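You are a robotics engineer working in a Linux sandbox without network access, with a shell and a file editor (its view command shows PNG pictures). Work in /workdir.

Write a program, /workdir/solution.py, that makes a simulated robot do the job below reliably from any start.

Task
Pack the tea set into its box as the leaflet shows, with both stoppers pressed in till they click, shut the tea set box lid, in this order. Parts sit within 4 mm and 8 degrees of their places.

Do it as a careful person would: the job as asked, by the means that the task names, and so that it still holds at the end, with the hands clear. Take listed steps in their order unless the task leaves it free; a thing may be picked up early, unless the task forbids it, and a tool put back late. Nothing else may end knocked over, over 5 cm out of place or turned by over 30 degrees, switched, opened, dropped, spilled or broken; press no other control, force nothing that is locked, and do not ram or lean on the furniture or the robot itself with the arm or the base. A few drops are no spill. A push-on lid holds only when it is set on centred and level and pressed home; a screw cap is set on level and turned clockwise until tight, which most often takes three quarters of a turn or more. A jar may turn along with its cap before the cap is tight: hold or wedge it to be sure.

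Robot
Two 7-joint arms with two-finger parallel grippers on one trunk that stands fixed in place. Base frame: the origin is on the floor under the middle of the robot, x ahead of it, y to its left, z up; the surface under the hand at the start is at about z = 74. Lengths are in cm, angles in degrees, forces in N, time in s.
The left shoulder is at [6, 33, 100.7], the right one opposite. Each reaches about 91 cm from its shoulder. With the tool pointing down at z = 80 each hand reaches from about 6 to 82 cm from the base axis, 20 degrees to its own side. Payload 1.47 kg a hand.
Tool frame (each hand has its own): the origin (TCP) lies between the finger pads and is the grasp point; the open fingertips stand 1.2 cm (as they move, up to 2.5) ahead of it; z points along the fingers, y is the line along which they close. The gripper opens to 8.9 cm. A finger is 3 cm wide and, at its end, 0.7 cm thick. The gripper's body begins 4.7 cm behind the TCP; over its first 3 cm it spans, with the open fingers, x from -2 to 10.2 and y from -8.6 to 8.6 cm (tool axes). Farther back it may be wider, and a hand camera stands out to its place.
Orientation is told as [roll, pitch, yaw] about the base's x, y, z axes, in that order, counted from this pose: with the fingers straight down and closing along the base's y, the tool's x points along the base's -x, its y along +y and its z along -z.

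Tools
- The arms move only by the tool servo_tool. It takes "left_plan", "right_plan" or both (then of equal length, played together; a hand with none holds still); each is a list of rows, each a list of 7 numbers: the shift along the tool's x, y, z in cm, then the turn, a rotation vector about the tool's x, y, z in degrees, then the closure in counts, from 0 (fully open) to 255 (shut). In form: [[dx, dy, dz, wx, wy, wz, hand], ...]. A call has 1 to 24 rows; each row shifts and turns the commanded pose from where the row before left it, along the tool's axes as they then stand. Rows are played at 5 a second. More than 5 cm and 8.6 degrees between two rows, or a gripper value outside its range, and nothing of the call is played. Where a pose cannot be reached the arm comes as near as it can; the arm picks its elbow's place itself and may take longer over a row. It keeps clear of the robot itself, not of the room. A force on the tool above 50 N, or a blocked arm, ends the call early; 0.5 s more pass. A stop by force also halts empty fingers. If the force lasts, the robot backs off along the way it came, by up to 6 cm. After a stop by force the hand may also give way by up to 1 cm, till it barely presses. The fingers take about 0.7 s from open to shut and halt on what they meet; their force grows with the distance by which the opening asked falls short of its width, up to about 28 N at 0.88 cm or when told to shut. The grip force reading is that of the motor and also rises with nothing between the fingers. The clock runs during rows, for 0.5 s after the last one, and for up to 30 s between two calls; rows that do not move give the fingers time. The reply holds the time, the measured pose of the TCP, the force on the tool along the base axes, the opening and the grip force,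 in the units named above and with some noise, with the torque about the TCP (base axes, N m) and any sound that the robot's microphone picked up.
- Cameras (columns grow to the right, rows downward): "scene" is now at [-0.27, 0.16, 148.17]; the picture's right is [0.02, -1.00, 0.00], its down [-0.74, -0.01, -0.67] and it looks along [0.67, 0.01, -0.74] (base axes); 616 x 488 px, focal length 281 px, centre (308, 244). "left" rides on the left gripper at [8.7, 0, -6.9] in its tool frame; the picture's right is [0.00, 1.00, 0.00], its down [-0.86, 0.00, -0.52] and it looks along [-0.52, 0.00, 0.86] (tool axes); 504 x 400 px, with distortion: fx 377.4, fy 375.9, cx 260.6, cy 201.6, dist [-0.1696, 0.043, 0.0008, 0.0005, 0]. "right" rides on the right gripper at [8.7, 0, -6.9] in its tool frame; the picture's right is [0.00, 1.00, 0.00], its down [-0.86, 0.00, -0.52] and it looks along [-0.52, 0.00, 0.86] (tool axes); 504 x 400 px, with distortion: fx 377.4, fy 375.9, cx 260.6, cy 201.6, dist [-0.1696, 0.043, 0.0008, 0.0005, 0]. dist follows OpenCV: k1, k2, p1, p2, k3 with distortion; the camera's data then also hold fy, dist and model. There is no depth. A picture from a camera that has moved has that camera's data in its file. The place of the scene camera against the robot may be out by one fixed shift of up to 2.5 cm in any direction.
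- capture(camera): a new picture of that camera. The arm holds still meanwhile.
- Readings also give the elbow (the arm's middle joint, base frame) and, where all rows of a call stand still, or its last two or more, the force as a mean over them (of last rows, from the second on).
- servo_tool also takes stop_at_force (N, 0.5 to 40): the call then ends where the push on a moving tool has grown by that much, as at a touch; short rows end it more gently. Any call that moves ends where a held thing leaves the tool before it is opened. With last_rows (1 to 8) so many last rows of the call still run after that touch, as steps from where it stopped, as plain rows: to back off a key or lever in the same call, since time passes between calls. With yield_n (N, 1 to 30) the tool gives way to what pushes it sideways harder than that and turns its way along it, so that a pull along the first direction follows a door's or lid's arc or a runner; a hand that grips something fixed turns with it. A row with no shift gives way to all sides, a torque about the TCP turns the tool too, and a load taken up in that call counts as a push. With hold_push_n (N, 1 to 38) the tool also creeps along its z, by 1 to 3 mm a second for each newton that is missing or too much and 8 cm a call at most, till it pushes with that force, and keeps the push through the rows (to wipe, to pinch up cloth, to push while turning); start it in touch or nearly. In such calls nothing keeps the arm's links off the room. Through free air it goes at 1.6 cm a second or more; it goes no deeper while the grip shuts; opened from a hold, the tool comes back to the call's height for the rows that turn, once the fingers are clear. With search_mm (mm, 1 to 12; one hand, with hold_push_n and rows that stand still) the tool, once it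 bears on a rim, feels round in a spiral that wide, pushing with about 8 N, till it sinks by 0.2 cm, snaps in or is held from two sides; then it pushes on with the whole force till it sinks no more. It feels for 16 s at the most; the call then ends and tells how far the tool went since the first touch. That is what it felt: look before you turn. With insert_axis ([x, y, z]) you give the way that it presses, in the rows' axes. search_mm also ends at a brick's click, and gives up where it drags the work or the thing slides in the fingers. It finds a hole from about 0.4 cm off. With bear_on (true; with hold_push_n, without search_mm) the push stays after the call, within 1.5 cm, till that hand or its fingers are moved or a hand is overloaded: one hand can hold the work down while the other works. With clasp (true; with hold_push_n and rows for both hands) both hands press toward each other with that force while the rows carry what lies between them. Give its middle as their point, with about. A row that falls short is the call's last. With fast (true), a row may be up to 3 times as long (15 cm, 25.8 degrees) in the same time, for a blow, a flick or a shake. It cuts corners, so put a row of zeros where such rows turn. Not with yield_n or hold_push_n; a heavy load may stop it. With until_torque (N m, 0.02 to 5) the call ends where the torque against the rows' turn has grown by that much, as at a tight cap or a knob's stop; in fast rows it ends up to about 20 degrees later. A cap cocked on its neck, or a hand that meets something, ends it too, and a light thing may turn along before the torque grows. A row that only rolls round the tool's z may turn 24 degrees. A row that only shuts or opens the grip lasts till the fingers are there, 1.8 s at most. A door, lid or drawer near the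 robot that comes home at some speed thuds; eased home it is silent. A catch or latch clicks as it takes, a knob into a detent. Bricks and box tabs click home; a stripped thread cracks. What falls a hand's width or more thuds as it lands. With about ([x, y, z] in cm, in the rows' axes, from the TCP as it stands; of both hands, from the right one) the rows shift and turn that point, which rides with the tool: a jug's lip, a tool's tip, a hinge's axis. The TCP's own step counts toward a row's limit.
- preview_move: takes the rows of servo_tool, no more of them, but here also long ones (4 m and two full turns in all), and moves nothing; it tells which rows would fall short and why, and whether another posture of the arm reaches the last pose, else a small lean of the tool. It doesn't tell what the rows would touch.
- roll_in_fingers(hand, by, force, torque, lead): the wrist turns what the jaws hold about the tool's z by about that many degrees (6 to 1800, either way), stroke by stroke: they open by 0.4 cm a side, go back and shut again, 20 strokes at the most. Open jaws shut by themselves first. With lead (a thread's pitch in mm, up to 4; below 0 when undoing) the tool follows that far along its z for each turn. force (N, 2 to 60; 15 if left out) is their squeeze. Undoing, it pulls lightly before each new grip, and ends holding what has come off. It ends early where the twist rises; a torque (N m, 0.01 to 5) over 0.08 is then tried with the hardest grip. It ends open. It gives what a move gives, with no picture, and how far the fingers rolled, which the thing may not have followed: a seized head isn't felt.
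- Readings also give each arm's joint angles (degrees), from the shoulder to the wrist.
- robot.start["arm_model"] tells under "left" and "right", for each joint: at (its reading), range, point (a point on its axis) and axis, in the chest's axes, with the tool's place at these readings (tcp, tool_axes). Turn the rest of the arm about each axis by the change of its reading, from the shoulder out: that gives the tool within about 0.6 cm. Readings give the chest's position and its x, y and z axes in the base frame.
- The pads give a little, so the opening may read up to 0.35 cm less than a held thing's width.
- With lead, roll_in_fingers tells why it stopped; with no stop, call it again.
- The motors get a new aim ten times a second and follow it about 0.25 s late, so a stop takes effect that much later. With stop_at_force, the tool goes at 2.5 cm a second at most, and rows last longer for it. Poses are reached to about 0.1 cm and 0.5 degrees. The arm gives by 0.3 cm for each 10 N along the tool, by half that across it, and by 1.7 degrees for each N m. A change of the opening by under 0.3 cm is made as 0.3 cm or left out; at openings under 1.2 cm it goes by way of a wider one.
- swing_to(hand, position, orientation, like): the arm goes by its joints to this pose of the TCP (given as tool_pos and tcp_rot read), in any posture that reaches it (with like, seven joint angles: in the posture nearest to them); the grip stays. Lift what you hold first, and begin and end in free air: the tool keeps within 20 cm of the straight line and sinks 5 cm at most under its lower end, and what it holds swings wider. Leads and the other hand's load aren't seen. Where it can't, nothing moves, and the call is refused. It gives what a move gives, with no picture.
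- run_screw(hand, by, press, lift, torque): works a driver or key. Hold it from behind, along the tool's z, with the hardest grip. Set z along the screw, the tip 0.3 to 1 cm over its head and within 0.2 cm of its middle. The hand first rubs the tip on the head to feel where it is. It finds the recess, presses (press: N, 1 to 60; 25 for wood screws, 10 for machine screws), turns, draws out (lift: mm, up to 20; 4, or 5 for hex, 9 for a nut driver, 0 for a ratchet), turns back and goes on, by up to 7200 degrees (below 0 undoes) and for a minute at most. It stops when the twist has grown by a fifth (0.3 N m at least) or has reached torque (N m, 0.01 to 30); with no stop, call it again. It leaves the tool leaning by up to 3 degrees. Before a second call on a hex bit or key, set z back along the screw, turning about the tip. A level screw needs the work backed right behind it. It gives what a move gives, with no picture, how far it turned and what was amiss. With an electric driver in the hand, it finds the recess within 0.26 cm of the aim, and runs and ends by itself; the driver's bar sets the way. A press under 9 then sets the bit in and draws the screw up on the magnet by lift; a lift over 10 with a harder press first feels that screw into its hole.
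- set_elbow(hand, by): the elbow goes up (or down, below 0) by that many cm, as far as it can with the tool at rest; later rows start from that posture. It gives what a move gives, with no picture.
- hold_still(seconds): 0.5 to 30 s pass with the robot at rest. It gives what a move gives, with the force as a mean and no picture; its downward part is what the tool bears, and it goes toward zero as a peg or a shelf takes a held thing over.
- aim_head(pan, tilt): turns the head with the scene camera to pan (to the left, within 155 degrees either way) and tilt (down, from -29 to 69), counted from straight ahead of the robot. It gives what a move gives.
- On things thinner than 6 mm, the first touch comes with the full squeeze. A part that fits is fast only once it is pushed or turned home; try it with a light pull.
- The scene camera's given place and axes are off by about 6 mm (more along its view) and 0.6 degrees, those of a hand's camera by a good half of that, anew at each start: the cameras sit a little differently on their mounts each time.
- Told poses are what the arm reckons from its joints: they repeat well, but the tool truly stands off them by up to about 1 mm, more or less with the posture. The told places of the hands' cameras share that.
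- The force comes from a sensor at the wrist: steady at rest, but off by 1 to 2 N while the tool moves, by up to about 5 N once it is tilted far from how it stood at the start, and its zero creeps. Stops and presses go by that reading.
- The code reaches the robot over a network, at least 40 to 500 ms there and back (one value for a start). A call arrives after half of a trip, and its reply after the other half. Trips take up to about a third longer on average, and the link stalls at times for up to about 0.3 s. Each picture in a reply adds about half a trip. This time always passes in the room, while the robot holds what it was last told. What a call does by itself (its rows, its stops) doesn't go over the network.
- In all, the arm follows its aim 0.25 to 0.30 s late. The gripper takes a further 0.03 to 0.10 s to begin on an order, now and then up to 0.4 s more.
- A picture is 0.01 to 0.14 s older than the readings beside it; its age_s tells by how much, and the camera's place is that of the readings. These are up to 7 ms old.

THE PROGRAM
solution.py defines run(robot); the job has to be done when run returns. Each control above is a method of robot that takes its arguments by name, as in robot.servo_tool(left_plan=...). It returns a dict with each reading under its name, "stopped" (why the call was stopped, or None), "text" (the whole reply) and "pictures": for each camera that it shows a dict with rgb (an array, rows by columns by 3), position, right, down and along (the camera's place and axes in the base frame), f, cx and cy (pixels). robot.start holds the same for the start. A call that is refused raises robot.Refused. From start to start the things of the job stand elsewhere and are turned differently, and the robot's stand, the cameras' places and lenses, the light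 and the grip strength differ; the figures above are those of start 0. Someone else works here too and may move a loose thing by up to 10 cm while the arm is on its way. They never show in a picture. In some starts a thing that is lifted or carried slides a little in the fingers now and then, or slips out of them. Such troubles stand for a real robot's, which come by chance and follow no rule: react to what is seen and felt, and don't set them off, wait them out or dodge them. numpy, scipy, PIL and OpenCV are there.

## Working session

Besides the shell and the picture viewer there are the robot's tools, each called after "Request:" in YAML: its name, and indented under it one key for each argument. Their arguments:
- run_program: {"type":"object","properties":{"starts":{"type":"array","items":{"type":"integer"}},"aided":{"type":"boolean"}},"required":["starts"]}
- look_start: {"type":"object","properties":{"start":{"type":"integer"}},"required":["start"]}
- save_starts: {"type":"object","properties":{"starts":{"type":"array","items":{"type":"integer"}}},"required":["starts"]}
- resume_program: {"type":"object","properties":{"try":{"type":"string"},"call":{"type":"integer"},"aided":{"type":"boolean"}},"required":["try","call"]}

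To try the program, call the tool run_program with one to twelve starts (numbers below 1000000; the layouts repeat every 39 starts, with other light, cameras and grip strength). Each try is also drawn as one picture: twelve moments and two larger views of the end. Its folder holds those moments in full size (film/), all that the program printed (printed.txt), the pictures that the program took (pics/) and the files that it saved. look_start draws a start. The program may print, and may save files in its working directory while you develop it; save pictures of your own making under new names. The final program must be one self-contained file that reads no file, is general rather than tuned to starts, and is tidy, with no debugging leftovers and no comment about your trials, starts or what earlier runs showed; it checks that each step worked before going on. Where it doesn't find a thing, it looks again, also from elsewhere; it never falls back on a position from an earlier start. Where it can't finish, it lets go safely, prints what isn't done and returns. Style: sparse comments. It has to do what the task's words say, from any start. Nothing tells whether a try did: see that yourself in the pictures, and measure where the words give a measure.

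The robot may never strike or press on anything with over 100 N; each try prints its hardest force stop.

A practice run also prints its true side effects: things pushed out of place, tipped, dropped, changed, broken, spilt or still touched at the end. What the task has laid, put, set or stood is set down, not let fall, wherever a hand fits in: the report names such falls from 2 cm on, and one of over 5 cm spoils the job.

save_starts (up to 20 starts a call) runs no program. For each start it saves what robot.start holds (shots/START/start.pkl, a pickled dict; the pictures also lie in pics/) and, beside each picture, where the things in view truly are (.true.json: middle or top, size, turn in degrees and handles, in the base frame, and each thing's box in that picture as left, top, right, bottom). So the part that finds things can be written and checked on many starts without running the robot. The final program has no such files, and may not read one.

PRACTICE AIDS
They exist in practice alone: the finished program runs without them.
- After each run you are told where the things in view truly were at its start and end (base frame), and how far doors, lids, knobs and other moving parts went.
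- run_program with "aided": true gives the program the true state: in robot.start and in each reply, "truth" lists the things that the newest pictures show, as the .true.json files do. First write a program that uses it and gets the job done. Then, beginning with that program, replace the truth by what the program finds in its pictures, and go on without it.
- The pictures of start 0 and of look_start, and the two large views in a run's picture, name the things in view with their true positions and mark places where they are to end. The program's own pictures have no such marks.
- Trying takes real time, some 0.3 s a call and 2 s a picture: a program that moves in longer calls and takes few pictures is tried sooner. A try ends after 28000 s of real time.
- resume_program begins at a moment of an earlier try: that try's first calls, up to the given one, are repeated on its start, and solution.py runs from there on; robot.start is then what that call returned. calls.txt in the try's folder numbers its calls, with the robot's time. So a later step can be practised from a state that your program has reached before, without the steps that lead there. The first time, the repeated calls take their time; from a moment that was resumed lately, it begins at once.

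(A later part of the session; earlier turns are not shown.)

```bash
cd /workdir; for r in runs/05[0-3]_* runs/04[4-8]_*; do grep -E -B1 "go>swing [1-9]" $r/trace.txt | grep -v "^--" | sed 's/ F \[[^]]*\]//; s/ M \[[^]]*\]//; s/  */ /g' | cut -c1-150 | sed "s|^|${r##*start} |" ; done | awk 'NR<=90'
```

```text
148 94 171 l pack>carry>go>swing 0 [37.54 36.21 83.68] [ 0.1 36. 97.8] o 5.47 25.6 J [ -26 -6 0 151 42 56 -139] 
148 95 176 l pack>carry>go>swing 24 [30.8 29.45 83.17] [ 25.6 1.6 135.5] o 5.47 26.6 J [-21 -15 16 156 24 60 -67] 
148 96 182 l pack>carry>go>swing 24 [26.03 28.2 83.21] [ -4.7 -20.2 175.7] o 5.47 26.2 J [-20 -26 36 161 14 63 -3] 
148 97 187 l pack>carry>go>swing 24 [25.63 28.15 84.45] [ -23.9 13.5 -147.2] o 5.47 25.8 J [-16 -50 59 167 20 62 49] 
148 98 192 l pack>carry>go>swing 17 [27.09 26.74 86.13] [ -0.1 35.8 -117.3] o 5.47 26.3 J [ 5 -51 52 172 3 55 101] 
149 152 278 l _recover>recover>seek>line 6 [57.79 33.94 90.05] [ -0.2 -0.3 128.3] o 6.16 0.1 J [ -2 13 1 112 -1 55 -52] 
149 153 284 l close_up>travel>go>swing 24 [55.49 36.78 96.67] [ 0.2 29.6 128.4] o 6.16 0.1 J [-12 -2 -2 125 36 50 -88] 
149 154 285 l close_up>travel>go>swing 3 [55.45 36.96 97.01] [ -0.2 31. 128.1] o 6.16 0.0 J [-12 -3 -2 126 38 50 -89] 
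163 48 105 r stage>carry>go>swing 0 [ 43.29 -33.73 98.84] [ -0.1 48.2 -90.2] o 5.44 24.0 J [ -24 -6 -3 128 42 86 -130] 
163 49 110 r stage>carry>go>swing 24 [ 39.91 -34.78 89.82] [ -27.6 -17.1 -156. ] o 5.44 24.5 J [-16 4 5 124 13 82 -37] 
163 50 116 r stage>carry>go>swing 24 [ 41.98 -37.37 85.05] [ 33.8 -8.6 131.4] o 5.44 24.3 J [ -2 14 4 121 -16 78 56] 
163 51 121 r stage>carry>go>swing 24 [ 49.14 -35.49 82.77] [-0.1 47.9 75.9] o 5.44 24.2 J [ 15 23 1 117 -42 74 146] 
163 318 537 l pack>carry>go>swing 0 [29.81 -7.29 85.79] [ 0.2 47.8 -164.9] o 5.06 22.7 J [ 76 14 3 127 -59 61 134] 
163 319 543 l pack>carry>go>swing 24 [ 27.48 -15.97 86.7 ] [ -6.2 9.9 153.4] o 5.06 23.1 J [ 58 18 13 113 -20 48 58] 
163 320 551 l pack>carry>go>swing 24 [ 34.22 -27.18 97.3 ] [ 13.7 28.6 115.9] o 5.06 22.9 J [ 36 23 29 101 9 32 -13] 
163 321 556 l pack>carry>go>swing 13 [ 40.84 -29.5 104.13] [-0.2 48. 94.6] o 5.06 23.1 J [ 24 27 41 97 15 20 -43] 
165 125 236 l _recover>recover>seek>line 6 [53.45 52.43 87.08] [ 0. 0.2 -150. ] o 6.21 0.0 J [-23 14 0 116 0 50 8] 
165 126 242 l close_up>travel>go>swing 24 [51.47 51.87 94.05] [ -0.9 21.1 -150.8] o 6.21 0.0 J [-22 -6 0 136 -7 30 13] 
165 127 246 l close_up>travel>go>swing 13 [50.04 50.61 96.96] [ 0.1 30.9 -151.5] o 6.21 0.0 J [-22 -16 0 146 -10 20 15] 
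171 321 607 r survey>travel>go>swing 0 [ 30.9 -24.74 104.22] [ 0. 7.3 163.8] o 8.88 0.0 J [ 21 -49 1 145 -4 78 39] 
171 322 613 r survey>travel>go>swing 24 [ 39.8 -20.23 104.7 ] [ 11. 20.5 163. ] o 8.88 0.0 J [ 16 -29 15 134 -16 69 54] 
171 323 619 r survey>travel>go>swing 24 [ 46.86 -8.77 102.74] [ 14.6 36.7 168.5] o 8.88 0.1 J [ 13 -8 32 122 -39 63 79] 
171 324 628 r survey>travel>go>swing 24 [47.97 7.42 97. ] [ 11.2 51.1 177.6] o 8.88 0.2 J [ 26 18 37 109 -71 68 107] 
171 325 636 r survey>travel>go>swing 24 [40.93 23.39 87. ] [ -0.1 59.9 -174.4] o 8.88 0.0 J [ 45 40 34 99 -96 68 125] 
171 326 638 r survey>travel>go>swing 2 [40.91 23.42 87. ] [ -0.1 59.8 -174.4] o 8.88 0.0 J [ 45 40 34 99 -96 68 125] 
172 144 252 l _recover>recover>seek>line 6 [51.82 26.03 89.39] [ -0.1 -11.9 -74. ] o 6.24 0.0 J [ 4 2 0 129 16 46 100] 
172 145 258 l close_up>travel>go>swing 24 [51.74 22.33 92.79] [ -6.2 13.5 -80.5] o 6.24 0.1 J [ 14 11 4 109 -10 72 122] 
172 146 262 l close_up>travel>go>swing 15 [52.85 22.31 97.05] [ -0.1 30.8 -76.8] o 6.24 0.1 J [ 21 16 4 97 -25 88 134] 
173 66 124 r _recover>recover>seek>line 6 [66.27 -4.47 88.94] [ -0.2 12. -160.5] o 4.48 0.0 J [25 34 1 86 -2 48 7] 
173 67 130 r close_up>travel>go>swing 24 [63.44 -5.63 95.92] [ 0.3 28. -159.4] o 4.48 0.0 J [ 26 16 0 110 -6 27 10] 
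173 68 132 r close_up>travel>go>swing 6 [62.56 -5.87 96.97] [ 0.2 30.7 -159. ] o 4.48 0.1 J [ 26 12 0 114 -7 24 10] 
174 142 246 l _recover>recover>seek>line 6 [71.13 18.95 91.06] [ 0.2 11.3 -175. ] o 2.99 0.0 J [13 33 0 83 -4 53 20] 
174 143 251 l close_up>travel>go>swing 24 [68.19 18.57 96.54] [ -0.6 29.3 -170.3] o 2.99 0.1 J [ 22 16 -7 106 -20 32 40] 
174 144 253 l close_up>travel>go>swing 4 [67.76 18.35 96.93] [ 0.2 30.8 -170. ] o 2.99 0.1 J [ 23 15 -7 108 -22 30 42] 
176 351 602 r pack>carry>go>swing 0 [30.47 -9.75 89.12] [ 0. 47.8 -106.7] o 4.97 21.8 J [ 36 -36 1 172 87 27 -113] 
176 352 608 r pack>carry>go>swing 24 [28.44 -2.06 89.76] [ -24.4 25.4 -126.9] o 4.97 22.8 J [ 33 -21 11 156 58 38 -60] 
176 353 614 r pack>carry>go>swing 24 [27.54 1.74 87.4 ] [ -15.2 -1.5 -141.1] o 4.97 22.2 J [ 28 -5 24 140 24 46 -4] 
176 354 619 r pack>carry>go>swing 24 [30.97 4.07 84.86] [ 11.5 1. -166.3] o 4.97 22.3 J [ 36 12 25 124 -16 55 57] 
176 355 625 r pack>carry>go>swing 24 [37.35 9.61 84.56] [ 14.2 35.8 169.9] o 4.97 23.4 J [ 55 27 15 107 -49 67 111] 
176 356 628 r pack>carry>go>swing 10 [39.38 12.86 85.3 ] [ 0.3 47.9 154.8] o 4.97 22.8 J [ 61 32 11 101 -58 70 129] 
179 402 625 l pack>carry>go>swing 0 [68.94 30.43 83.61] [-0.1 59.8 76.5] o 4.93 27.6 J [ -17 69 3 44 47 100 -125] 
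179 403 631 l pack>carry>go>swing 24 [69.39 33.57 83.3 ] [ 20.3 12.4 123.1] o 4.93 27.4 J [ 2 55 -19 59 34 85 -78] 
179 404 636 l pack>carry>go>swing 24 [72.54 36.13 91.23] [-10.8 0.9 156.6] o 4.93 27.6 J [ 26 44 -39 74 18 64 -34] 
179 405 642 l pack>carry>go>swing 24 [ 75.03 31.23 103.7 ] [-25.5 33.5 175.6] o 4.93 27.4 J [ 57 38 -64 92 10 37 5] 
179 406 649 l pack>carry>go>swing 21 [ 72.52 21.38 112.64] [ 0.3 59.8 -162.9] o 4.93 28.0 J [ 84 36 -82 107 14 14 27] 
179 407 655 l pack>carry>go>swing 24 [ 68.54 17.5 101.72] [ 1.9 43.7 -158.6] o 4.93 27.8 J [ 85 36 -76 110 17 24 32] stopped in row 13 (left hand): the fo
179 410 659 l recover>release>let_go>line 5 [ 68.57 17.53 105.7 ] [ -0.6 43.7 -160.4] o 6.27 0.1 J [ 87 35 -80 106 14 31 31] 
179 411 666 l stage>travel>go>swing 24 [ 71.15 13.09 103.21] [ -8.3 35.5 -168.6] o 6.27 0.0 J [ 72 40 -66 88 15 46 27] 
179 412 671 l stage>travel>go>swing 24 [ 73.04 11.61 104. ] [ -9.7 29.2 -170.3] o 6.27 0.1 J [ 60 45 -59 70 18 60 24] 
179 413 677 l stage>travel>go>swing 24 [ 74.54 14.48 109.04] [ -6.5 26.2 -166.1] o 6.27 0.0 J [ 47 46 -55 52 21 73 24] 
179 414 682 l stage>travel>go>swing 22 [ 74.67 21.52 116.2 ] [ -0.6 25.2 -157.8] o 6.27 0.2 J [ 32 45 -51 36 24 85 24] 
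54 604 978 l lower_lid>swing_lid>let_lid_go>line 6 [54.29 10.04 89.25] [ -0.1 84. -87.8] o 2.27 0.0 J [ 51 75 -9 40 -51 128 127] 
54 605 988 l swing_lid>park>go>swing 24 [32.11 4.5 96.04] [-179.5 53.1 110. ] o 2.27 0.0 J [ 67 73 -10 63 -48 165 130] 
54 606 989 l swing_lid>park>go>swing 3 [31.31 4.01 96.41] [-179.7 51. 109.9] o 2.27 0.1 J [ 67 73 -9 64 -48 167 129] 
5 109 194 l _recover>recover>seek>line 6 [74.87 41.07 89.42] [ 0.1 11.7 -142.6] o 6.19 0.0 J [-4 41 -1 73 -7 56 36] 
5 110 200 l close_up>travel>go>swing 24 [72.07 38.5 96.2 ] [ -0.7 29.1 -137.3] o 6.19 0.0 J [ 8 24 -10 95 -24 43 58] 
5 111 201 l close_up>travel>go>swing 4 [71.63 38.03 96.79] [ -0.2 30.7 -136.8] o 6.19 0.1 J [ 10 22 -11 97 -26 41 61] 
7 314 491 l pack>carry>go>swing 0 [29.81 -7.22 85.79] [ 0.3 47.8 -164.7] o 5.05 24.5 J [ 76 14 2 127 -59 61 134] 
7 315 494 l pack>carry>go>swing 24 [ 31.98 -12.22 86.73] [ -0.1 47.3 -168.3] o 5.05 24.7 J [ 75 19 2 118 -59 60 128] 
7 316 495 l pack>carry>go>swing 6 [ 31.96 -12.21 86.74] [ -0.1 47.3 -168.3] o 5.05 24.6 J [ 75 19 2 118 -59 60 128] 
7 332 516 l pack>carry>go>swing 0 [ 50.81 5.73 108.29] [ 0. 47.8 -156.8] o 5.05 25.4 J [ 47 -5 0 116 -52 62 94] 
7 333 521 l pack>carry>go>swing 24 [ 55.21 8.3 100.73] [-22.5 14.9 170.1] o 5.05 24.9 J [ 40 12 -3 100 -28 69 40] 
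7 334 526 l pack>carry>go>swing 24 [58.32 8.99 93.21] [ -2.8 -8.8 139.3] o 5.05 24.9 J [ 24 29 3 83 -6 77 -12] 
7 335 532 l pack>carry>go>swing 24 [61.94 8.72 87.44] [ 21.7 9. 103.7] o 5.05 25.2 J [ 7 46 15 66 8 82 -61] 
7 336 537 l pack>carry>go>swing 24 [66.64 9.78 84.42] [ 2.9 46.8 64.2] o 5.05 25.1 J [ -7 65 30 52 17 84 -110] 
7 337 538 l pack>carry>go>swing 3 [66.9 9.91 84.38] [-0.2 48.1 60.8] o 5.05 24.4 J [ -8 66 31 51 17 85 -113] 
8 391 606 l pack>carry>go>swing 0 [41.13 28.03 86.61] [ 0.1 60. 90.3] o 4.93 28.0 J [ -16 7 -7 140 56 77 -149] 
8 392 611 l pack>carry>go>swing 24 [40.88 29.76 87.28] [ 30.9 6. 123. ] o 4.93 27.5 J [ -4 5 -2 128 19 74 -75] 
8 393 618 l pack>carry>go>swing 24 [50.26 31.27 95.21] [-15.8 -11.1 164.3] o 4.93 28.0 J [ 7 3 3 116 -18 72 0] 
8 394 627 l pack>carry>go>swing 24 [ 60.62 23.63 113.3 ] [ -20.9 48.6 -159.4] o 4.93 27.8 J [ 16 0 11 104 -54 69 75] 
8 395 631 l pack>carry>go>swing 7 [ 61.74 20.68 118.28] [ 0.2 60. -138.9] o 4.93 27.7 J [ 18 0 12 102 -62 68 91] 
137 392 670 r pack>carry>go>swing 0 [ 28.06 -14.93 89.43] [ -0.1 47.9 -82.8] o 5.0 23.2 J [ 8 -33 -1 168 57 62 -126] 
137 393 676 r pack>carry>go>swing 24 [ 23.95 -13.22 87.18] [ -32.3 10.1 -114.9] o 5.0 23.3 J [ 7 -22 17 157 39 68 -69] 
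137 394 682 r pack>carry>go>swing 24 [ 23.53 -12.45 85.55] [ -7.7 -24.1 -141.1] o 5.0 23.4 J [ 6 -11 36 145 16 69 -6] 
137 395 687 r pack>carry>go>swing 24 [25.9 -8.35 84.89] [ 29.4 -4.2 -175.5] o 5.0 23.6 J [ 11 4 50 134 -16 71 65] 
137 396 693 r pack>carry>go>swing 24 [26.81 1.55 85.49] [ 16.9 40.9 160.2] o 5.0 23.2 J [ 34 21 47 122 -48 82 134] 
137 397 695 r pack>carry>go>swing 8 [26.43 3.81 85.68] [ 6.6 46.2 151.2] o 5.0 22.7 J [ 40 23 45 120 -53 84 144] 
137 398 700 r pack>carry>go>swing 24 [34.13 8.81 83.22] [ 4. 44.8 153. ] o 5.0 23.0 J [ 40 33 39 109 -63 80 139] 
137 399 705 r pack>carry>go>swing 18 [40.46 12.35 84.5 ] [ -0.2 47.9 154.9] o 5.0 23.2 J [ 40 37 36 101 -72 78 134] 
140 397 624 l pack>carry>go>swing 0 [56. 40.02 86.85] [-0.3 60.1 87.1] o 4.92 27.3 J [ -30 37 1 94 47 90 -140] 
140 398 631 l pack>carry>go>swing 24 [47.08 28.01 88.58] [ 48.8 11.7 126.5] o 4.92 27.6 J [ -8 26 -2 102 28 95 -77] 
140 399 636 l pack>carry>go>swing 24 [38.41 23.71 91.23] [ 19.7 -40.6 151.4] o 4.92 27.4 J [ 12 15 -2 110 8 98 -13] 
140 400 642 l pack>carry>go>swing 24 [33.5 23.49 95.37] [ -43.3 -17.8 -154.6] o 4.92 27.7 J [ 27 4 3 119 -12 102 51] 
140 401 647 l pack>carry>go>swing 24 [ 32.43 23.13 101.06] [ -36.9 44.5 -134.9] o 4.92 27.2 J [ 35 -8 14 127 -31 105 113] 
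140 402 650 l pack>carry>go>swing 11 [ 32.52 22.22 103.64] [ -0.2 60. -102.4] o 4.92 27.5 J [ 36 -13 20 131 -38 105 136] 
141 157 257 l _recover>recover>seek>line 6 [67.04 15.26 91.75] [ 0.2 11.7 -174.6] o 3.12 0.0 J [17 27 0 93 -6 50 26] 
141 158 262 l close_up>travel>go>swing 24 [63.88 15. 96.85] [ -0.1 30.3 -174.2] o 3.12 0.0 J [ 25 10 -5 115 -24 30 44] 
141 159 264 l close_up>travel>go>swing 3 [63.65 14.9 96.99] [ 0. 30.8 -174.2] o 3.12 0.1 J [ 25 10 -5 116 -25 29 45] 
```

```bash
cd /workdir/dev; cat > body_ref.py <<'EOF'
def body(pk, w, robot):
    arm = pk.arms[0]; arm.opening = 4.0
    goal = arm.posture_at(arm.chain.unwound([72.52, 21.38, 112.64, 17.1, 60]))
    _print(np.degrees(goal[0]).round(), arm.read('joint angles'))
    def sw(j, T):
        try:
            arm.take_in(robot.swing_to(hand=arm.side, position=T[:3, 3].tolist(), like=np.degrees(j).tolist(), orientation=Rotation.from_matrix(T[:3, :3] @ DOWN).as_euler('xyz', degrees=True).tolist()))
            _print('ok', np.degrees(j).round(), arm.read('joint angles').round(), arm.reading['stopped']); return True
        except robot.Refused as e:
            _print('refused', str(e)[:400]); return False
    def go(j, T, depth):
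        if sw(j, T) or depth == 0: return
        q, P = arm.chain.sweep(arm.posture, (j, T)); k = len(q) // 2
        go(q[k], P[k], depth - 1); go(j, T, depth - 1)
    go(*goal, 2)
EOF
./py resume.py 053_start179 402 body_ref.py; ls -la ../solution.py
```

```text
-rw-r--r-- 1 agent agent 178203 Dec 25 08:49 ../solution.py
```

Request:
resume_program:
  try: "053_start179"
  call: 402

```text
start 179: the program ran to its end; ended at 632 s after 5 calls; force stops 0; side effects: gs cup0 is still touched; picture: runs/054_start179/film.png
truly, at the start (base frame, cm): tea set box middle [45.4, 9.2, 75.8], turned -89.0 degrees; celadon pot middle [65.2, 44.0, 76.4], turned -42.0 degrees; celadon pot lid middle [41.8, 44.2, 75.4], turned -95.0 degrees; celadon strainer middle [39.0, -38.6, 75.2], turned 82.0 degrees; small caddy middle [51.3, 41.1, 76.5], turned 87.0 degrees; small caddy middle [65.0, -10.2, 76.5], turned 14.0 degrees; celadon cup middle [40.7, 35.4, 75.5], turned -80.0 degrees; celadon cup middle [28.8, 30.3, 75.5], turned 153.0 degrees; celadon cup middle [29.6, -2.2, 75.5], turned -2.0 degrees; celadon cup middle [41.8, -17.8, 75.5], turned 68.0 degrees; celadon cup middle [51.4, -35.2, 75.5], turned -92.0 degrees; clay tea pet middle [32.9, 47.9, 75.4], turned -165.0 degrees; clay lid rest middle [40.9, -26.7, 75.3], turned 114.0 degrees; bamboo scoop middle [56.1, -27.7, 74.7], turned -168.0 degrees; caddy stopper middle [28.1, 20.0, 75.1], turned -46.0 degrees; caddy stopper middle [53.7, -17.7, 75.1], turned -75.0 degrees
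truly, at the end (base frame, cm): tea set box middle [45.3, 9.2, 75.8], turned -89.0 degrees; celadon pot middle [51.2, 12.9, 77.2], turned -89.0 degrees; celadon pot lid middle [51.3, 12.2, 80.0], turned -88.0 degrees; celadon pitcher middle [51.4, 3.2, 77.4], turned -89.0 degrees; celadon strainer middle [51.3, 3.0, 80.2], turned 83.0 degrees; small caddy middle [51.1, 23.0, 77.3], turned 52.0 degrees; small caddy middle [51.7, -4.5, 77.3], turned 17.0 degrees; celadon cup middle [73.4, 21.8, 110.0], turned -147.0 degrees; celadon cup middle [37.9, 23.6, 77.4], turned -79.0 degrees; celadon cup middle [38.3, 6.0, 77.4], turned 124.0 degrees; celadon cup middle [38.0, 17.9, 77.4], turned 70.0 degrees; celadon cup middle [38.2, 12.0, 77.4], turned 84.0 degrees; celadon cup middle [38.4, 0.3, 77.4], turned -91.0 degrees; clay tea pet middle [44.3, 21.1, 77.6], turned -179.0 degrees; clay lid rest middle [44.6, -2.8, 77.5], turned 115.0 degrees; bamboo scoop middle [44.0, 8.6, 77.5], turned -89.0 degrees
[ 14.   9.   0. 102. -66.  30.  80.] [ -17.2   69.2    3.4   44.3   47.3  100.  -124.7]
refused it found no way there; nothing moved
ok [ -1.  39.   2.  73.  -9.  65. -23.] [ -1.  39.   1.  73.  -9.  65. -23.] None
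ok [ 14.   9.   0. 102. -66.  30.  80.] [ 17.   9.  -3. 102. -65.  29.  79.] None
calls 4 pics 2 cpu 0
```

```bash
cd /workdir; cat src/e_world.py; sed -n '/^def patches/,/^def judge/p' src/c_vision.py
```

```text
# ---------------------------------------------------------------- what is known of the table

def within(point, parts):
    return any(norm((point - top)[:2]) < r + 0.7 for part in parts for top, r in part.columns())


class World:
    SHAPE = (100, 150)
    CORNER = np.array([15, -75])

    def __init__(self):
        self.box, self.angle, self.parts = frame(), LID_OPEN, []
        self.rest = LID_OPEN    # the angle of the open lid, less if it leans on something
        self.standing, self.room = [], []
        self.in_doubt, self.checked = False, False      # whether the head has to look at the box, or just has
        self.mirages = []       # (kind, place) where the fingers found nothing
        self.cells = grid(*map(np.arange, self.SHAPE), [TABLE]) + [*self.CORNER, 0]
        self.seen = np.zeros(len(self.cells))       # how often each cell was seen, -1 where a part has gone
        self.bare = np.zeros(len(self.cells), bool)
        self.clutter = np.full(self.SHAPE, 99.0)

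    def furnish(self, scene):
        self.front, self.left = find_table(scene, self.box)
        back = self.front + TABLE_DEPTH
        self.leaflet = find_leaflet(scene, self.box, back)
        # The strip beyond the leaflet, where other leaflets stand, is kept clear as well.
        along = (-22, 90) if self.leaflet[1, 3] < self.box[1, 3] else (-90, 22)
        self.standing = [cuboid(self.leaflet @ frame(LEAFLET[0] * [0, 1, 0], (-30, 0, 0)), along, (-0.7, 20), (0, 31.5))]
        self.room = [cuboid(frame(), (self.front, back), (-150, self.left), (0, TABLE)),
                     cuboid(frame(), (back - 1, 200), (-200, 200), (0, 250))]

    def solids(self):
        return box_solids(self.box, self.angle) + self.standing

    def foam(self):
        return cuboid(self.box, (-HALF_X, HALF_X), (-HALF_Y, HALF_Y), (0, FOAM))

    def on_table(self, points, margin=0.0):
        """Whether points lie on the open table, off the box and the leaflet."""
        local, behind = apply(inverse(self.box), points), apply(inverse(self.leaflet), points)
        return ((points[..., 0] > self.front - EDGE_DOUBT + margin) & (points[..., 0] < self.front + TABLE_DEPTH - 4)
                & (points[..., 1] < self.left + EDGE_DOUBT - margin) & (points[..., 1] > self.box[1, 3] - 62)
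                & ((np.abs(local[..., 0]) > HALF_X + margin) | (np.abs(local[..., 1]) > HALF_Y + margin))
                & ((np.abs(behind[..., 0]) > 21) | (behind[..., 1] < -9 - margin)))

    def hidden_by_lid(self):
        """Whether there is table behind the lid that no picture has shown well."""
        x, y, _ = apply(inverse(self.box), self.cells[(self.seen < 1) & self.on_table(self.cells, 2)]).T
        return np.count_nonzero((np.abs(x) < HALF_X) & (y > 0) & (y < HALF_Y + 22)) > 6

    def under_lid(self, part):
        """Whether the part stands so close behind the hinge that the open lid would rest on it."""
        return any(abs(x) < HALF_X + r and 0 < y - HALF_Y < r + 3.8 + z / 3 and z > 2
                   for top, r in part.columns() for x, y, z in [apply(inverse(self.box), top)])

    def overhung(self, kind, pose):
        """Whether a part that is lifted from there would touch the lid."""
        lid = cuboid(lid_frame(self.box, self.angle), (-HALF_X, HALF_X), (0, 2 * HALF_Y), (0, LID_DEPTH))
        hull = apply(pose, kind.hull) + UP * np.arange(HOVER + 1)[:, None, None]
        return bool((hull @ lid[:, :3].T < lid[:, 3] + 0.1).all(-1).any())

    def in_box(self, point):
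        return bool((np.abs(apply(inverse(self.box), point)[:2]) < [HALF_X, HALF_Y]).all())

    def loose(self, kind=None):
        return [part for part in self.parts if part.seat is None and kind in (None, part.kind)]

    def filling(self, seat):
        return next((part for part in self.parts if part.seat is seat), None)

    def empty_seats(self):
        return [seat for seat in SEATS if not self.filling(seat)]

    def ready_for(self, seat):
        return not seat.host or self.filling(host_seat(seat))

    def missing(self):
        return Counter(seat.kind for seat in SEATS) - Counter(part.kind for part in self.parts if part.sure)

    def seat_pose(self, seat):
        return (self.seat_pose(host_seat(seat)) if seat.host else self.box) @ frame(seat.at)

    def set_box(self, box):
        for part in self.parts:
            if part.seat:
                part.pose = box @ inverse(self.box) @ part.pose
        self.box = box

    def gaps(self, centres, radii, others, ignore=None):
        """For each set of balls, its least distance from anything in the room."""
        rim = [cuboid(self.box, x, y, (0, RIM)) for x, y in (
            ((-HALF_X, HALF_X), (-HALF_Y, 0.4 - HALF_Y)), ((-HALF_X, 0.4 - HALF_X), (-HALF_Y, HALF_Y)),
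            ((HALF_X - 0.4, HALF_X), (-HALF_Y, HALF_Y)))]
        gap = np.full(centres.shape[:-1], np.inf)
        for planes in self.solids()[1:] + self.room + rim + [self.foam()]:
            d = np.maximum(centres @ planes[:, :3].T - planes[:, 3], 0)
            gap = np.minimum(gap, np.einsum('...i,...i', d, d))
        gap = np.sqrt(gap)
        low = centres[..., 2] - radii < TABLE + 15
        points = centres[low]
        index = np.clip((points[:, :2] - self.CORNER).round().astype(int), 0, np.subtract(self.SHAPE, 1))
        near = np.hypot(self.clutter[tuple(index.T)], np.maximum(points[:, 2] - TABLE - 4.6, 0))
        for part in self.parts:
            for top, r in part.columns() if part is not ignore else ():
                d = points - top
                near = np.minimum(near, np.hypot(np.maximum(np.hypot(d[:, 0], d[:, 1]) - r, 0), np.maximum(d[:, 2], 0)))
        gap[low] = np.minimum(gap[low], near)
        lower, upper = centres.min((0, 1)), centres.max((0, 1))
        for ball in others[norm(others[:, :3] - np.clip(others[:, :3], lower, upper)) < others[:, 3] + 10]:
            d = centres - ball[:3]
            gap = np.minimum(gap, np.sqrt(np.einsum('...i,...i', d, d)) - ball[3])
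        return (gap - radii).min(-1)

    def in_view(self, view, cells):
        """Whether a part at each of these places would show well."""
        shown = view.depth(cells) < 48
        for offset in circle(2.2, 1.5, 4):
            shown[shown] = view.shows(cells[shown] + offset)
        return shown

    def note(self, view):
        """Enter what a picture shows: the parts on the table, and where it is bare."""
        guesses = [(kind, pose) for kind, pose in blobs(view) if self.on_table(pose[:3, 3]) and view.depth(pose[:3, 3]) < 50]
        expected = [part for part in self.loose()
                    if self.on_table(part.at) and not part.toppled and self.in_view(view, part.at[None])[0]]
        sightings = [one for one in judge(view, guesses + [(part.kind, part.pose) for part in expected])
                     if self.on_table(one.pose[:3, 3], 0.5)
                     and not within(one.pose[:3, 3], [part for part in self.parts if part.toppled])
                     and all(kind is not one.kind or norm(at - one.pose[:3, 3]) > 1.5 for kind, at in self.mirages)]
        found = []
        for group in detect(view, sightings):
            best = group[0]
            part = min((p for p in self.loose() if p not in found), key=lambda p: norm(p.at - best.pose[:3, 3]), default=None)
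            if part is None or norm(part.at - best.pose[:3, 3]) > 2.5:
                if (best.shown < 0.85 and best.score < 0.7) or (best.score < 0.6 and not self.missing()[best.kind]):
                    continue
                part = Part(best.kind, best.pose)
                self.parts.append(part)
            self.update(part, view, group)
            found.append(part)
        self.seen = np.where(self.in_view(view, self.cells), np.maximum(self.seen, 0) + 1, self.seen)
        for part in expected:
            if part not in found:
                part.trust -= 0.25
                gone = view.scale(part.at) > 0.4 * part.weight and likeness(view, part.kind, part.pose)[0] < 0.12
                if gone or part.trust < 0:
                    self.forget(part, 14 if part.sure else 0)
        self.bare |= view.shows(self.cells) & (norm(view.sample(view.project(self.cells))[:, :2]) < 0.09)
        for part in self.loose():
            for top, r in part.columns():
                self.bare |= norm((self.cells - top)[:, :2]) < r + 1.5 + 0.5 * (top[2] - TABLE)
        taken = ndimage.binary_opening((self.on_table(self.cells, 1.5) & ~self.bare).reshape(self.SHAPE), np.ones((3, 3)))
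        taken[0, 0] = True
        self.clutter = np.maximum(ndimage.distance_transform_edt(~taken) - 1, 0)

    def update(self, part, view, sightings):
        weight = max(one.shown for one in sightings)**2 * float(view.scale(part.at))
        for one in sightings:
            part.votes[one.kind] = part.votes.get(one.kind, 0) + one.score * weight**2
        kind = max(part.votes, key=part.votes.get)
        pose, score = next(((one.pose, one.score) for one in sightings if one.kind is kind), (None, 0))
        if pose is None:
            part.trust -= 0.25
            return
        if kind is not part.kind or norm(pose[:3, 3] - part.at) > 1.0:
            part.kind, part.trust, part.weight, part.turn_weight = kind, 0, 0, 0
        part.trust = min(part.trust + score - 0.3, 1.5)
        if weight > 0.8 * part.weight:
            part.pose, part.weight = frame(pose[:3, 3], yaw_of(pose if kind is SCOOP else part.pose)), weight
        if len(kind.marks):
            turned, clarity = turn_of(view, kind, pose)
            part.turn_to(yaw_of(turned), clarity * weight)

    def strays(self, views, kind):
        """Places where the pictures show the colour of this kind, but no known part."""
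        points = [pose[:3, 3] for view in views for floor, there in ((TABLE, self.on_table), (TABLE + FOAM, self.in_box))
                  for other, pose in blobs(view, floor)
                  if other.colour == kind.colour and there(pose[:3, 3]) and view.depth(pose[:3, 3]) < 50]
        return [point for point in points if not within(point, [part for part in self.parts if part.sure])]

    def fit_fallen(self, views, kind, point):
        """The pose near the point at which a fallen part best fits the views, and how well it does."""
        if self.on_table(point):
            bodies = [(turn, apply(turn, kind.body)) for turn in leanings(kind, [0, 180, *SIDE_RESTS.get(kind, [])])]
            starts = [frame(point - [*body.mean(0)[:2], body[:, 2].min()]) @ turn for turn, body in bodies]
            return max(any_way_up(views, kind, starts, (1, 1, 0, 0, 0, 15), (1.0, 0.6, 0.3, 0.15)), key=lambda one: one[1])
        across = np.arange(-3, 3.1, 0.5)
        cells = point + grid(across, across, np.arange(-0.5, 5.1, 0.5))
        for part in self.parts:
            x, y, z = apply(inverse(part.pose), cells).T
            cells = cells[np.hypot(x, y) >= np.interp(z, part.kind.z, part.kind.r, 0, 0)]
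        seats = [self.seat_pose(seat) for seat in self.empty_seats() if seat.kind is kind]
        starts = placings(views, kind, leanings(kind, (0, 30, 60, 90, 135, 180)), cells)
        starts += [pose for pose in seats if norm(pose[:3, 3] - point) < 6]
        views = [view.but(solids=view.solids + [self.foam()]) for view in views]
        fits = any_way_up(views, kind, starts, (1, 1, 1, 15, 15, 15), (0.6, 0.4, 0.25, 0.15))
        return max(fits, key=lambda one: one[1] - self.sunk(apply(one[0], kind.body)))

    def sunk(self, points):
        """Whether any of the points lies well inside the foam."""
        local = apply(inverse(self.box), points)
        floor = FOAM * (np.abs(local[:, :2]) < [HALF_X, HALF_Y]).all(1)
        for seat in SEATS:
            floor[norm(local[:, :2] - seat.at[:2]) < seat.radius + 0.3 * bool(seat.radius)] = seat.at[2]
        return bool((local[:, 2] < floor - 0.7).any())

    def forget(self, part, radius):
        """The part is not where it was: the table around has to be looked at again."""
        if part in self.parts:
            self.parts.remove(part)
        self.seen[norm((self.cells - part.at)[:, :2]) < radius] = -1

    def free_spots(self, part):
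        """Places on the table with room for the part, the roomiest and nearest first."""
        free = self.bare & self.on_table(self.cells, 1) & (self.seen >= 1)
        free &= (self.cells[:, 0] > self.front + 1) & (self.cells[:, 1] < self.left - 1)
        for other in self.parts:
            for top, r in other.columns() if other is not part else ():
                free &= norm((self.cells - top)[:, :2]) > r
        local = apply(inverse(self.box), self.cells)
        free &= (np.abs(local[:, 0]) > HALF_X + 3) | (local[:, 1] < -HALF_Y - 3) | (local[:, 1] > 30)
        room = ndimage.distance_transform_edt(free.reshape(self.SHAPE)).ravel() - part.kind.extent
        cost = 0.25 * np.maximum(self.cells[:, 0] - 55, 0) + 0.03 * norm(self.cells - part.at) - np.minimum(room, 4)
        spots = []
        for i in np.flatnonzero(room > 1.5)[np.argsort(cost[room > 1.5])]:
            if len(spots) < 14 and all(norm(self.cells[i] - spot) > 9 for spot in spots):
                spots.append(self.cells[i])
        return spots
def patches(view, colours, scale):
    """For each colour: its patches in the picture, and how deep in one each pixel lies."""
    tone = cv2.GaussianBlur(view.tone, (0, 0), 1.2)
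    shrink = max(1.0, scale / 2)
    small = cv2.resize(np.clip(40 * tone[..., 2], 0, 255).astype(np.uint8), None, fx=1 / shrink, fy=1 / shrink)
    table = cv2.resize(cv2.medianBlur(small, 29), tuple(view.size.tolist())) / 40
    for colour in colours:
        mask = coloured(tone, colour, table) & (view.covered == 0)
        mask = cv2.morphologyEx(mask.astype(np.uint8), cv2.MORPH_OPEN, np.ones((3, 3)))
        mask = cv2.morphologyEx(mask, cv2.MORPH_CLOSE, np.ones((int(0.4 * scale) | 1,) * 2))
        holes, count = ndimage.label(mask == 0)
        mask[(np.bincount(holes.ravel(), minlength=count + 1) < 22 * scale**2)[holes]] = 1
        depth = cv2.distanceTransform(np.pad(mask, 1), cv2.DIST_L2, 5)[1:-1, 1:-1]
        yield colour, mask, cv2.GaussianBlur(depth, (0, 0), 1.5)


def blobs(view, floor=TABLE):
    """(kind, pose) for each patch of colour that could be a part standing at this height."""
    scale, found = float(view.scale(view.point_at(view.centre, floor)[0])), []
    for colour, mask, depth in patches(view, dict.fromkeys(kind.patch[0] for kind in KINDS), scale):
        peaks = np.argwhere((depth == ndimage.maximum_filter(depth, int(2 * scale))) & (depth > 0.5 * scale)
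                            & (depth < 6 * scale))
        labels, taken = ndimage.label(mask)[0], []
        for row, column in sorted(peaks.tolist(), key=lambda p: -depth[p[0], p[1]]):
            point, turn = view.point_at([column, row], floor + 1.8)[0], 0.0
            if colour == 'bamboo':
                patch = view.point_at(np.argwhere(labels == labels[row, column])[::5, ::-1], floor + 1)
                if len(patch) < 5 or norm(np.ptp(patch, axis=0)) > 18:
                    continue
                point, turn = patch.mean(0), bearing(np.linalg.eigh(np.cov(patch[:, :2].T))[1][:, 1])
            if view.shows(point[None])[0] and all(norm(point - other) > 2.0 for other in taken):
                taken.append(point)
                found += [(kind, frame([*view.point_at(view.project(point), floor + kind.patch[1])[0, :2], floor], turn))
                          for kind in KINDS if kind.patch[0] == colour]
    return found


def placings(views, kind, turns, cells):
    """For each turn, the pose with its middle at that cell where its outline best rings the kind's colour."""
    middle, scores = cells.mean(0), np.zeros((len(turns), len(cells)))
    poses = [frame(middle) @ turn @ frame(-UP * kind.height / 2) for turn in turns]
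    for view in views:
        scale = float(view.scale(middle))
        (_, mask, _), = patches(view, [kind.colour], scale)
        mask = cv2.GaussianBlur(mask.astype(np.float32), (0, 0), 0.15 * scale)
        for score, pose in zip(scores, poses):
            pixels, normals = on_screen(view, silhouette(view, kind, pose, 28), pose)
            pixels = view.project(cells)[:, None] + (pixels - view.project(middle)) * view.scale(cells)[:, None, None] / scale
            inside, outside = (view.sample(pixels + side * scale * normals, mask, 0) for side in (-0.35, 0.35))
            score += (inside - outside + np.minimum(contrast(view, pixels, normals, 0.35 * scale), 0.5)).mean(1)
    return [frame(cells[score.argmax()] - middle) @ pose for score, pose in zip(scores, poses)]


def any_way_up(views, kind, starts, spread, spans):
    """The poses to which a fallen part settles from these starts, and how well each fits the views."""
    def facing(view, pose):
        toward = view.position - apply(pose, UP * kind.height)
        return max(toward @ pose[:3, 2] / norm(toward), 0)

    def edges_at(view, pose):
        return np.r_[silhouette(view, kind, pose), kind.inner[::2] if facing(view, pose) > 0.6 else NO_EDGES]

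    def sign(view, pose):
        edges, scale = silhouette(view, kind, pose), float(view.scale(pose[:3, 3]))
        pixels, normals = on_screen(view, edges[view.shows(apply(pose, edges[:, 0]))], pose)
        if len(pixels) < 12:
            return 0.0
        table = np.percentile(np.nan_to_num(view.sample(pixels + 1.2 * scale * normals)[:, 2], nan=4.0), 65)
        top = view.sample(view.project(apply(pose, circle(*kind.heart[:2], 16))))
        heart = coloured(top, kind.heart[2], table).mean()
        inside = coloured(view.sample(pixels - 0.4 * scale * normals), kind.colour, table).mean()
        sharp = crispness(view, pixels, normals, max(1.5, 0.08 * scale)).mean()
        return sharp * inside**0.2 * (1 + facing(view, pose) * (heart - 0.5) / 2)

    for start in starts:
        axes = frame(apply(start, UP * kind.height / 2))
        pose, agree = fit(views, edges_at, start, spread, spans, axes=axes)
        yield pose, agree * np.mean([sign(view, pose) for view in views]) * (1.15 - lean_of(pose) / 500)


def leanings(kind, leans):
    """Turns that lay the part over by each of these angles, in all directions."""
    return [frame(turn=turn) @ frame(turn=(0, lean, 0))
            for lean in leans for turn in range(0, 360, 360 if kind.round and lean in (0, 180) else 30)]


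def search(view, edges, pose, reach, width, turns=(0,), brighter_outside=False):
    """The pose on a grid around the given one whose edges lie on the strongest steps."""
    shifts = np.arange(-reach, reach + 1e-6, 1.2 * width)
    poses = pose @ np.array([frame((x, y, 0), a) for x, y, a in grid(shifts, shifts, turns)])
    pixels, normals = on_screen(view, edges[view.shows(apply(pose, edges[:, 0]))], poses)
    normals = normals * max(2.0, width * float(view.scale(pose[:3, 3])))
    change = view.sample(pixels + normals) - view.sample(pixels - normals)
    score = np.clip(np.nan_to_num(change[..., 2] if brighter_outside else step_size(change)), -0.1, 0.3)
    return poses[score.sum(1).argmax()]


@dataclass
class Sighting:
    kind: Kind
    pose: np.ndarray
    score: float
    shown: float


def judge(view, guesses):
```

```bash
cd /workdir; cat dev/fa.py; sed -n '/^class Kind/,$p' src/a_models.py
```

```text
# refit all logged examinations of fallen parts: fa.py RUNS..  (v.png shows the first view of each)
from pics import *
import re,sys,time
K={k.name:k for k in KINDS}
def cases(pat):
  for f in sorted(glob.glob('/workdir/runs/%s*/trace.txt'%pat)):
    L=open(f).read().splitlines();last=None;P=None
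    for l in L:
        if m:=re.match(r'\d+ PIC (\d+)',l): last=int(m[1])
        if m:=re.search(r'any_way_up ([a-z ]+) (True|False) match (\S+) lean (\S+)',l):
            P=P or pics(f.split('/')[-2]);n=int(re.search(r'views (\d)',l)[1]) if 'views' in l else 3
            ps=P[last-n+1:last+1];w=World();w.box=ps[-1]['box'];w.angle=ps[-1]['angle'];w.front,w.left,w.leaflet=10,90,frame((200,0,74),-90)
            w.parts=[Part(K[k],T,seat=s is not None and SEATS[s] or None) for k,T,s in ps[-1]['parts']]
            views=[mkview(p) for p in ps]
            for v in views: v.solids=w.solids()
            if q:=re.search(r'from \[([^]]*)\]',l): point=np.array(q[1].split(),float)
            else:
                M=[np.eye(3)-np.outer(v.told[:3,2],v.told[:3,2]) for v in views];point=np.linalg.solve(sum(M),sum(a@v.told[:3,3] for a,v in zip(M,views)));point[2]=74 if m[2]=='True' else 74+FOAM
            yield f.split('/')[-2],last,K[m[1]],m[2]=='True',float(m[3]),float(m[4]),ps,w,views,point
if __name__=='__main__':
  ims=[]
  for pat in sys.argv[2:]:
    for run,last,kind,level,old,lean,ps,w,views,point in cases(pat):
        if sys.argv[1]=='box' and level or sys.argv[1]=='table' and not level: continue
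        w.on_table=lambda p:level;t0=time.time();T,m=w.fit_fallen(views,kind,point);c=apply(T,UP*kind.height/2)
        tr=[t for p in ps for t in p['truth'] if t['name'].endswith(kind.name.split()[-1]) and norm(np.array(t['centre'])-point)<7]
        t=min(tr,key=lambda t:norm(np.array(t['centre'])-c),default=None)
        print(len(ims),run,last,kind.name,'old %.2f/%d new %.2f/%d'%(old,lean,m,lean_of(T)),'z %.1f'%c[2],t and 'true lean %d off %s'%(t['tilt'],(c-t['centre']).round(1)),'%.1fs'%(time.time()-t0))
        row=[]
        for p,v in zip(ps,views):
            cv=Canvas(p,1);cv.dots(v.project(apply(T,np.r_[silhouette(v,kind,T),kind.inner][:,0])),(0,0,255),1);x,y=np.clip(v.project(point+2*UP),100,[404,300]).astype(int)
            cv.im=cv.im[y-100:y+100,x-100:x+100];row.append(cv.out(len(ims) if not row else ''))
        ims.append(np.hstack((row*3)[:3]))
  sheet(ims,3)
class Kind:
    name: str
    colour: str
    profile: list               # (radius, height) from the foot up
    width: float                # between the pads
    tips: float                 # height of the fingertips over the foot
    contact: float              # height at which the pads bear
    heart: tuple                # (radius, height, colour) of a telling patch on top
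    rings: list = ()            # (radius, height) of edges inside the silhouette
    marks: np.ndarray = None    # edges that show how it is turned
    period: int = 0             # turn after which it looks the same, 0 if round
    askew: dict = None          # the cost of each allowed heading of the grip against its x axis
    lobes: list = ()            # (x, radius, foot, top) of what stands out from the body
    cloud: np.ndarray = None
    tubes: list = ()

    def __post_init__(self):
        self.r, self.z = np.array(self.profile, float).T
        self.radius, self.height = self.r.max(), self.z.max()
        self.askew = self.askew or dict.fromkeys(range(0, 360, 15), 0)
        self.round, self.belly = self.cloud is None, self.z[self.r == self.radius].max()
        self.body = np.vstack([circle(r, z, 56) for r, z in self.profile]) if self.round else self.cloud
        # The upright walls of the black glaze mirror the table, so only what lies above them shows.
        self.cloud = self.body[self.body[:, 2] >= self.belly * (self.colour == 'black')]
        self.patch = ('hollow', self.height) if self.heart[2] == 'hollow' else (self.colour, self.cloud[:, 2].mean())
        self.inner = np.concatenate([NO_EDGES] + [outline(circle(r, z)) for r, z in self.rings])
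        self.marks = NO_EDGES if self.marks is None else self.marks
        self.columns = np.array([(0, self.radius, 0, self.height), *self.lobes])
        self.hull = np.vstack([circle(r, z, 8, (x, 0)) for x, r, *ends in self.columns for z in ends] + [(0, 0, 0)])
        self.extent = np.abs(self.hull[:, 0]).max()


def pot_tubes():
    """Middle line and radius of the handle and of the spout."""
    a = np.linspace(60, 275, 24)
    handle = np.c_[-4.1 + 1.23 * cos(a), 0 * a, 2.88 + 1.32 * sin(a), 0 * a + 0.42]
    return [handle, np.linspace((3.45, 0, 3.75, 0.78), (3.95, 0, 4.45, 0.36), 5)]


def pitcher_marks():
    """The outer and the inner edge of the rim, with the lip."""
    a = np.arange(-180, 180, 4)
    ring, (outer, inner) = np.c_[-cos(a), -sin(a)], np.exp(-(a[:, None] / [[[17.7]], [[15.5]]])**2)
    return np.r_[outline(np.c_[ring * (2.62 + 0.49 * outer), 0 * a + 5.12]),
                 outline(np.c_[ring * (2.25 + 0.72 * inner), 5.06 + 0.39 * inner][::-1])]


def pet_marks():
    corners = [(1.42, 0, 2.7), (0.8, 0.46, 2.75), (0.54, 0.54, 2.75), (0.46, 0.8, 2.75)]
    return outline(np.vstack([apply(frame(turn=a), corners) for a in range(0, 360, 90)]), 0.3)


def caddy(colour):
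    return Kind(f'{colour} caddy', colour, [(2.0, 0), (2.67, 0.67), (2.77, 1.0), (2.77, 3.3), (2.73, 3.56),
                                            (2.0, 4.5), (2.0, 5.0)], 5.45, 2.7, 3.1,
                (1.3, 5.0, 'hollow' if colour == 'black' else 'shade'), [(1.66, 5.0)])


def stopper(colour):
    return Kind(f'{colour} stopper', colour, [(1.3, 0), (1.55, 0.8), (2.05, 0.82), (2.05, 1.97), (1.98, 2.05),
                                              (1.0, 2.2)], 4.05, 1.05, 1.7,
                (1.0, 2.2, 'gloss' if colour == 'black' else 'glare'))


SIDEWAYS = {a + b: 1.2 * (abs(b) > 30) for a in (0, 180) for b in (-45, -30, 0, 30, 45)}
POT = Kind('pot', 'celadon', [(1.9, 0), (2.95, 0.57), (3.53, 1.59), (3.65, 2.5), (3.45, 3.33), (3.06, 4.0),
                              (2.14, 4.76)], 7.2, 1.5, 2.55, (1.3, 4.54, 'shade'), [(1.7, 4.54)],
           outline(circle(0.21, 4.55, 10, (4.04, 0))), 360, SIDEWAYS, [(-4.75, 1.0, 1.2, 4.6), (3.4, 1.0, 2.0, 4.8)],
           tubes=pot_tubes())
PITCHER = Kind('pitcher', 'celadon', [(2.04, 0), (2.86, 0.97), (2.91, 1.25), (2.91, 2.53), (2.5, 4.2), (2.61, 5.1),
                                      (2.5, 5.25)], 5.2, 4.2, 4.9, (1.5, 5.07, 'shade'), [(2.25, 5.07)],
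               pitcher_marks(), 360, SIDEWAYS)
STRAINER = Kind('strainer', 'celadon', [(1.62, 0), (1.98, 0.95), (2.91, 1.14), (2.97, 2.3), (2.8, 2.43)],
                5.9, 1.2, 2.0, (0.9, 0.94, 'mesh'), [(1.67, 0.94)])
POT_LID = Kind('pot lid', 'celadon', [(1.45, 0), (1.6, 0.65), (2.01, 0.78), (2.02, 0.9), (1.7, 1.2), (0.4, 1.5),
                                      (0.56, 2.15), (0.38, 2.6), (0.1, 2.74)], 1.15, 1.6, 2.15, (1.4, 1.3, 'celadon'), (),
               outline(circle(0.16, 1.33, 8, (1.02, 0))), 360)
CUP = Kind('cup', 'celadon', [(1.3, 0), (2.05, 0.67), (2.26, 1.15), (2.38, 2.4), (2.55, 2.8), (2.45, 2.94)],
           5.05, 1.95, 2.7, (1.0, 1.5, 'celadon'))
PET = Kind('tea pet', 'orange', [(1.36, 0), (1.84, 0.35), (2.0, 0.6), (2.03, 1.3), (1.95, 1.95), (1.83, 2.19),
                                 (1.1, 2.44)], 4.0, 1.05, 1.45, (0.55, 2.75, 'leaf'), (), pet_marks(), 90)
REST = Kind('lid rest', 'clay', [(1.57, 0), (1.66, 0.3), (1.68, 0.6), (1.4, 1.6), (1.58, 2.48), (1.52, 2.58)],
            3.1, 1.4, 2.3, (0.7, 2.6, 'clay'))
SCOOP = Kind('scoop', 'bamboo', [(1.5, 0), (1.5, 1.5)], 3.0, 0.65, 1.25, (0.8, 0.5, 'bamboo'),
             period=180, askew={0: 0, 180: 0}, lobes=[(x, 1.7, 0, 1.5) for x in (-4.4, -2.2, 2.2, 4.4)],
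             cloud=np.array([(x, 1.5 * cos(a), 1.5 - 1.5 * sin(a)) for x in (-5.5, 5.5) for a in range(0, 181, 15)]))
WHITE_CADDY, BLACK_CADDY = caddy('white'), caddy('black')
STOPPERS = WHITE_STOPPER, BLACK_STOPPER = stopper('white'), stopper('black')
# Leans at which a part that has fallen may come to rest, besides upright and upside down.
SIDE_RESTS = {WHITE_CADDY: [90], BLACK_CADDY: [90], PITCHER: [96], REST: [92], PET: [98], POT_LID: [134],
              WHITE_STOPPER: [47, 90], BLACK_STOPPER: [47, 90]}
FAINT = {BLACK_CADDY: 1.35, BLACK_STOPPER: 1.12, POT: 1.15}    # makes up for edges that hardly show

# The box: origin on the table under its middle, y toward the hinge.
HALF_X, HALF_Y, RIM, FOAM = 18.2, 11.2, 3.7, 3.38
LID_DEPTH, LID_WALL, LID_OPEN = 4.5, 0.45, 108
LEAFLET = np.array([(-21, -9.65, 0), (21, -9.65, 0), (21, 5.7, 26.5), (-21, 5.7, 26.5)])     # its printed face


@dataclass(eq=False)
class Seat:
    kind: Kind
    at: tuple                   # of the part's foot, in the box or on its host
    radius: float = 0           # of the pocket
    host: Kind = None


SEATS = [Seat(WHITE_CADDY, (13.7, 6, 0.8), 2.865), Seat(BLACK_CADDY, (-13.7, 6, 0.8), 2.865),
         Seat(PITCHER, (6.1, 6, 0.8), 3.03), Seat(POT, (-3, 6, 0.8), 3.785),
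         Seat(WHITE_STOPPER, (0, 0, 4.2), host=WHITE_CADDY), Seat(BLACK_STOPPER, (0, 0, 4.2), host=BLACK_CADDY),
         Seat(STRAINER, (0, 0, 4.2), host=PITCHER), Seat(POT_LID, (0, 0, 3.85), host=POT),
         Seat(REST, (12, -0.9, 2.2), 1.82), Seat(SCOOP, (0.5, -1.3, 2.8)), Seat(PET, (-12, -0.9, 2.2), 2.16),
         *[Seat(CUP, (5.85 * (i - 2.5), -7.1, 1.9), 2.48) for i in range(6)]]
KINDS = list(dict.fromkeys(seat.kind for seat in SEATS))


def host_seat(seat):
    return next(other for other in SEATS if other.kind is seat.host)


def box_edges():
    pockets = np.concatenate([outline(circle(s.radius, FOAM, 40, s.at)) for s in SEATS if s.radius])
    slot = (np.abs(pockets[:, 0, 0] + 3) < 4) & (np.abs(pockets[:, 0, 1] - 6) < 1.5)
    return np.r_[pockets[~slot], outline(rectangle(-5.14, 6.14, -2.94, 0.34, FOAM), 0.4),
                 outline([(-6.9, 7.05, FOAM), (-9.1, 7.05, FOAM), (-9.1, 4.95, FOAM), (-6.9, 4.95, FOAM)], 0.4, False)]


BOX_EDGES = box_edges()
WALL_EDGES = outline(rectangle(0.4 - HALF_X, HALF_X - 0.4, 0.4 - HALF_Y, HALF_Y - 0.4, FOAM)[::-1], 1.0)
LID_EDGES = np.concatenate([outline([(-HALF_X, 2 * HALF_Y, z), (HALF_X, 2 * HALF_Y, z)], 0.6, False) for z in (0, LID_DEPTH)])


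def lid_frame(box, angle):
    """Origin on the hinge, y away from it along the lid, z out through the lid's top."""
    return box @ frame((0, HALF_Y, RIM), (-angle, 0, 0)) @ frame(turn=180)


@dataclass
class Handle:
    """A place at which the lid can be pinched, along its hinge."""
    point: tuple
    width: float
    places: tuple               # where across the pad the point may lie
    follows: bool               # whether the hand should turn with the lid, or let it pivot in the fingers

    @property
    def gape(self):
        return self.width + 1.6


TAB = Handle((0, 23.55, 0.3), 3.2, (-1.2, -0.95, -0.5, 0, 0.5, 0.95), False)
LID_SIDES = [Handle((x * (HALF_X - LID_WALL / 2), y, 0.9), LID_WALL, (0,), True) for x in (1, -1) for y in (9, 12, 15, 19)]


@dataclass(eq=False)
class Part:
    kind: Kind
    pose: np.ndarray
    votes: dict = field(default_factory=dict)
    trust: float = 0            # how sure it is that it stands there
    weight: float = 0           # how well its place was seen
    turn_weight: float = 0      # how well its turn was seen
    seat: Seat = None

    @property
    def sure(self):
        return self.trust > 0.5 or self.seat is not None

    @property
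    def turn_seen(self):
        return self.turn_weight > 2.7 or not len(self.kind.marks)

    @property
    def at(self):
        return self.pose[:3, 3]

    @property
    def toppled(self):
        return lean_of(self.pose) > 12

    @property
    def width(self):
        return 2 * self.kind.radius if self.toppled else self.kind.width

    @property
    def gape(self):
        return min(self.width + LEEWAY, OPEN)

    def crowded_from(self, place):
        return norm(place - self.at) < self.kind.extent + 9

    def turn_to(self, yaw, weight):
        """Take in a sighting of its turn: one that agrees is averaged in, a clearer one replaces it."""
        turn = wrap(yaw - yaw_of(self.pose), self.kind.period)
        if abs(turn) < 8 and weight > 0:
            turn *= weight**2 / (weight**2 + self.turn_weight**2)
        elif weight <= self.turn_weight:
            return
        self.pose, self.turn_weight = self.pose @ frame(turn=turn), max(weight, self.turn_weight)

    def columns(self):
        """The room that it takes up, as upright cylinders (middle of the top, radius)."""
        if not self.toppled:
            return [(apply(self.pose, (x, 0, top)), r) for x, r, _, top in self.kind.columns]
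        points = apply(self.pose, self.kind.body)
        top = np.r_[points[:, :2].mean(0), points[:, 2].max()]
        return [(top, norm((points - top)[:, :2]).max())]
```

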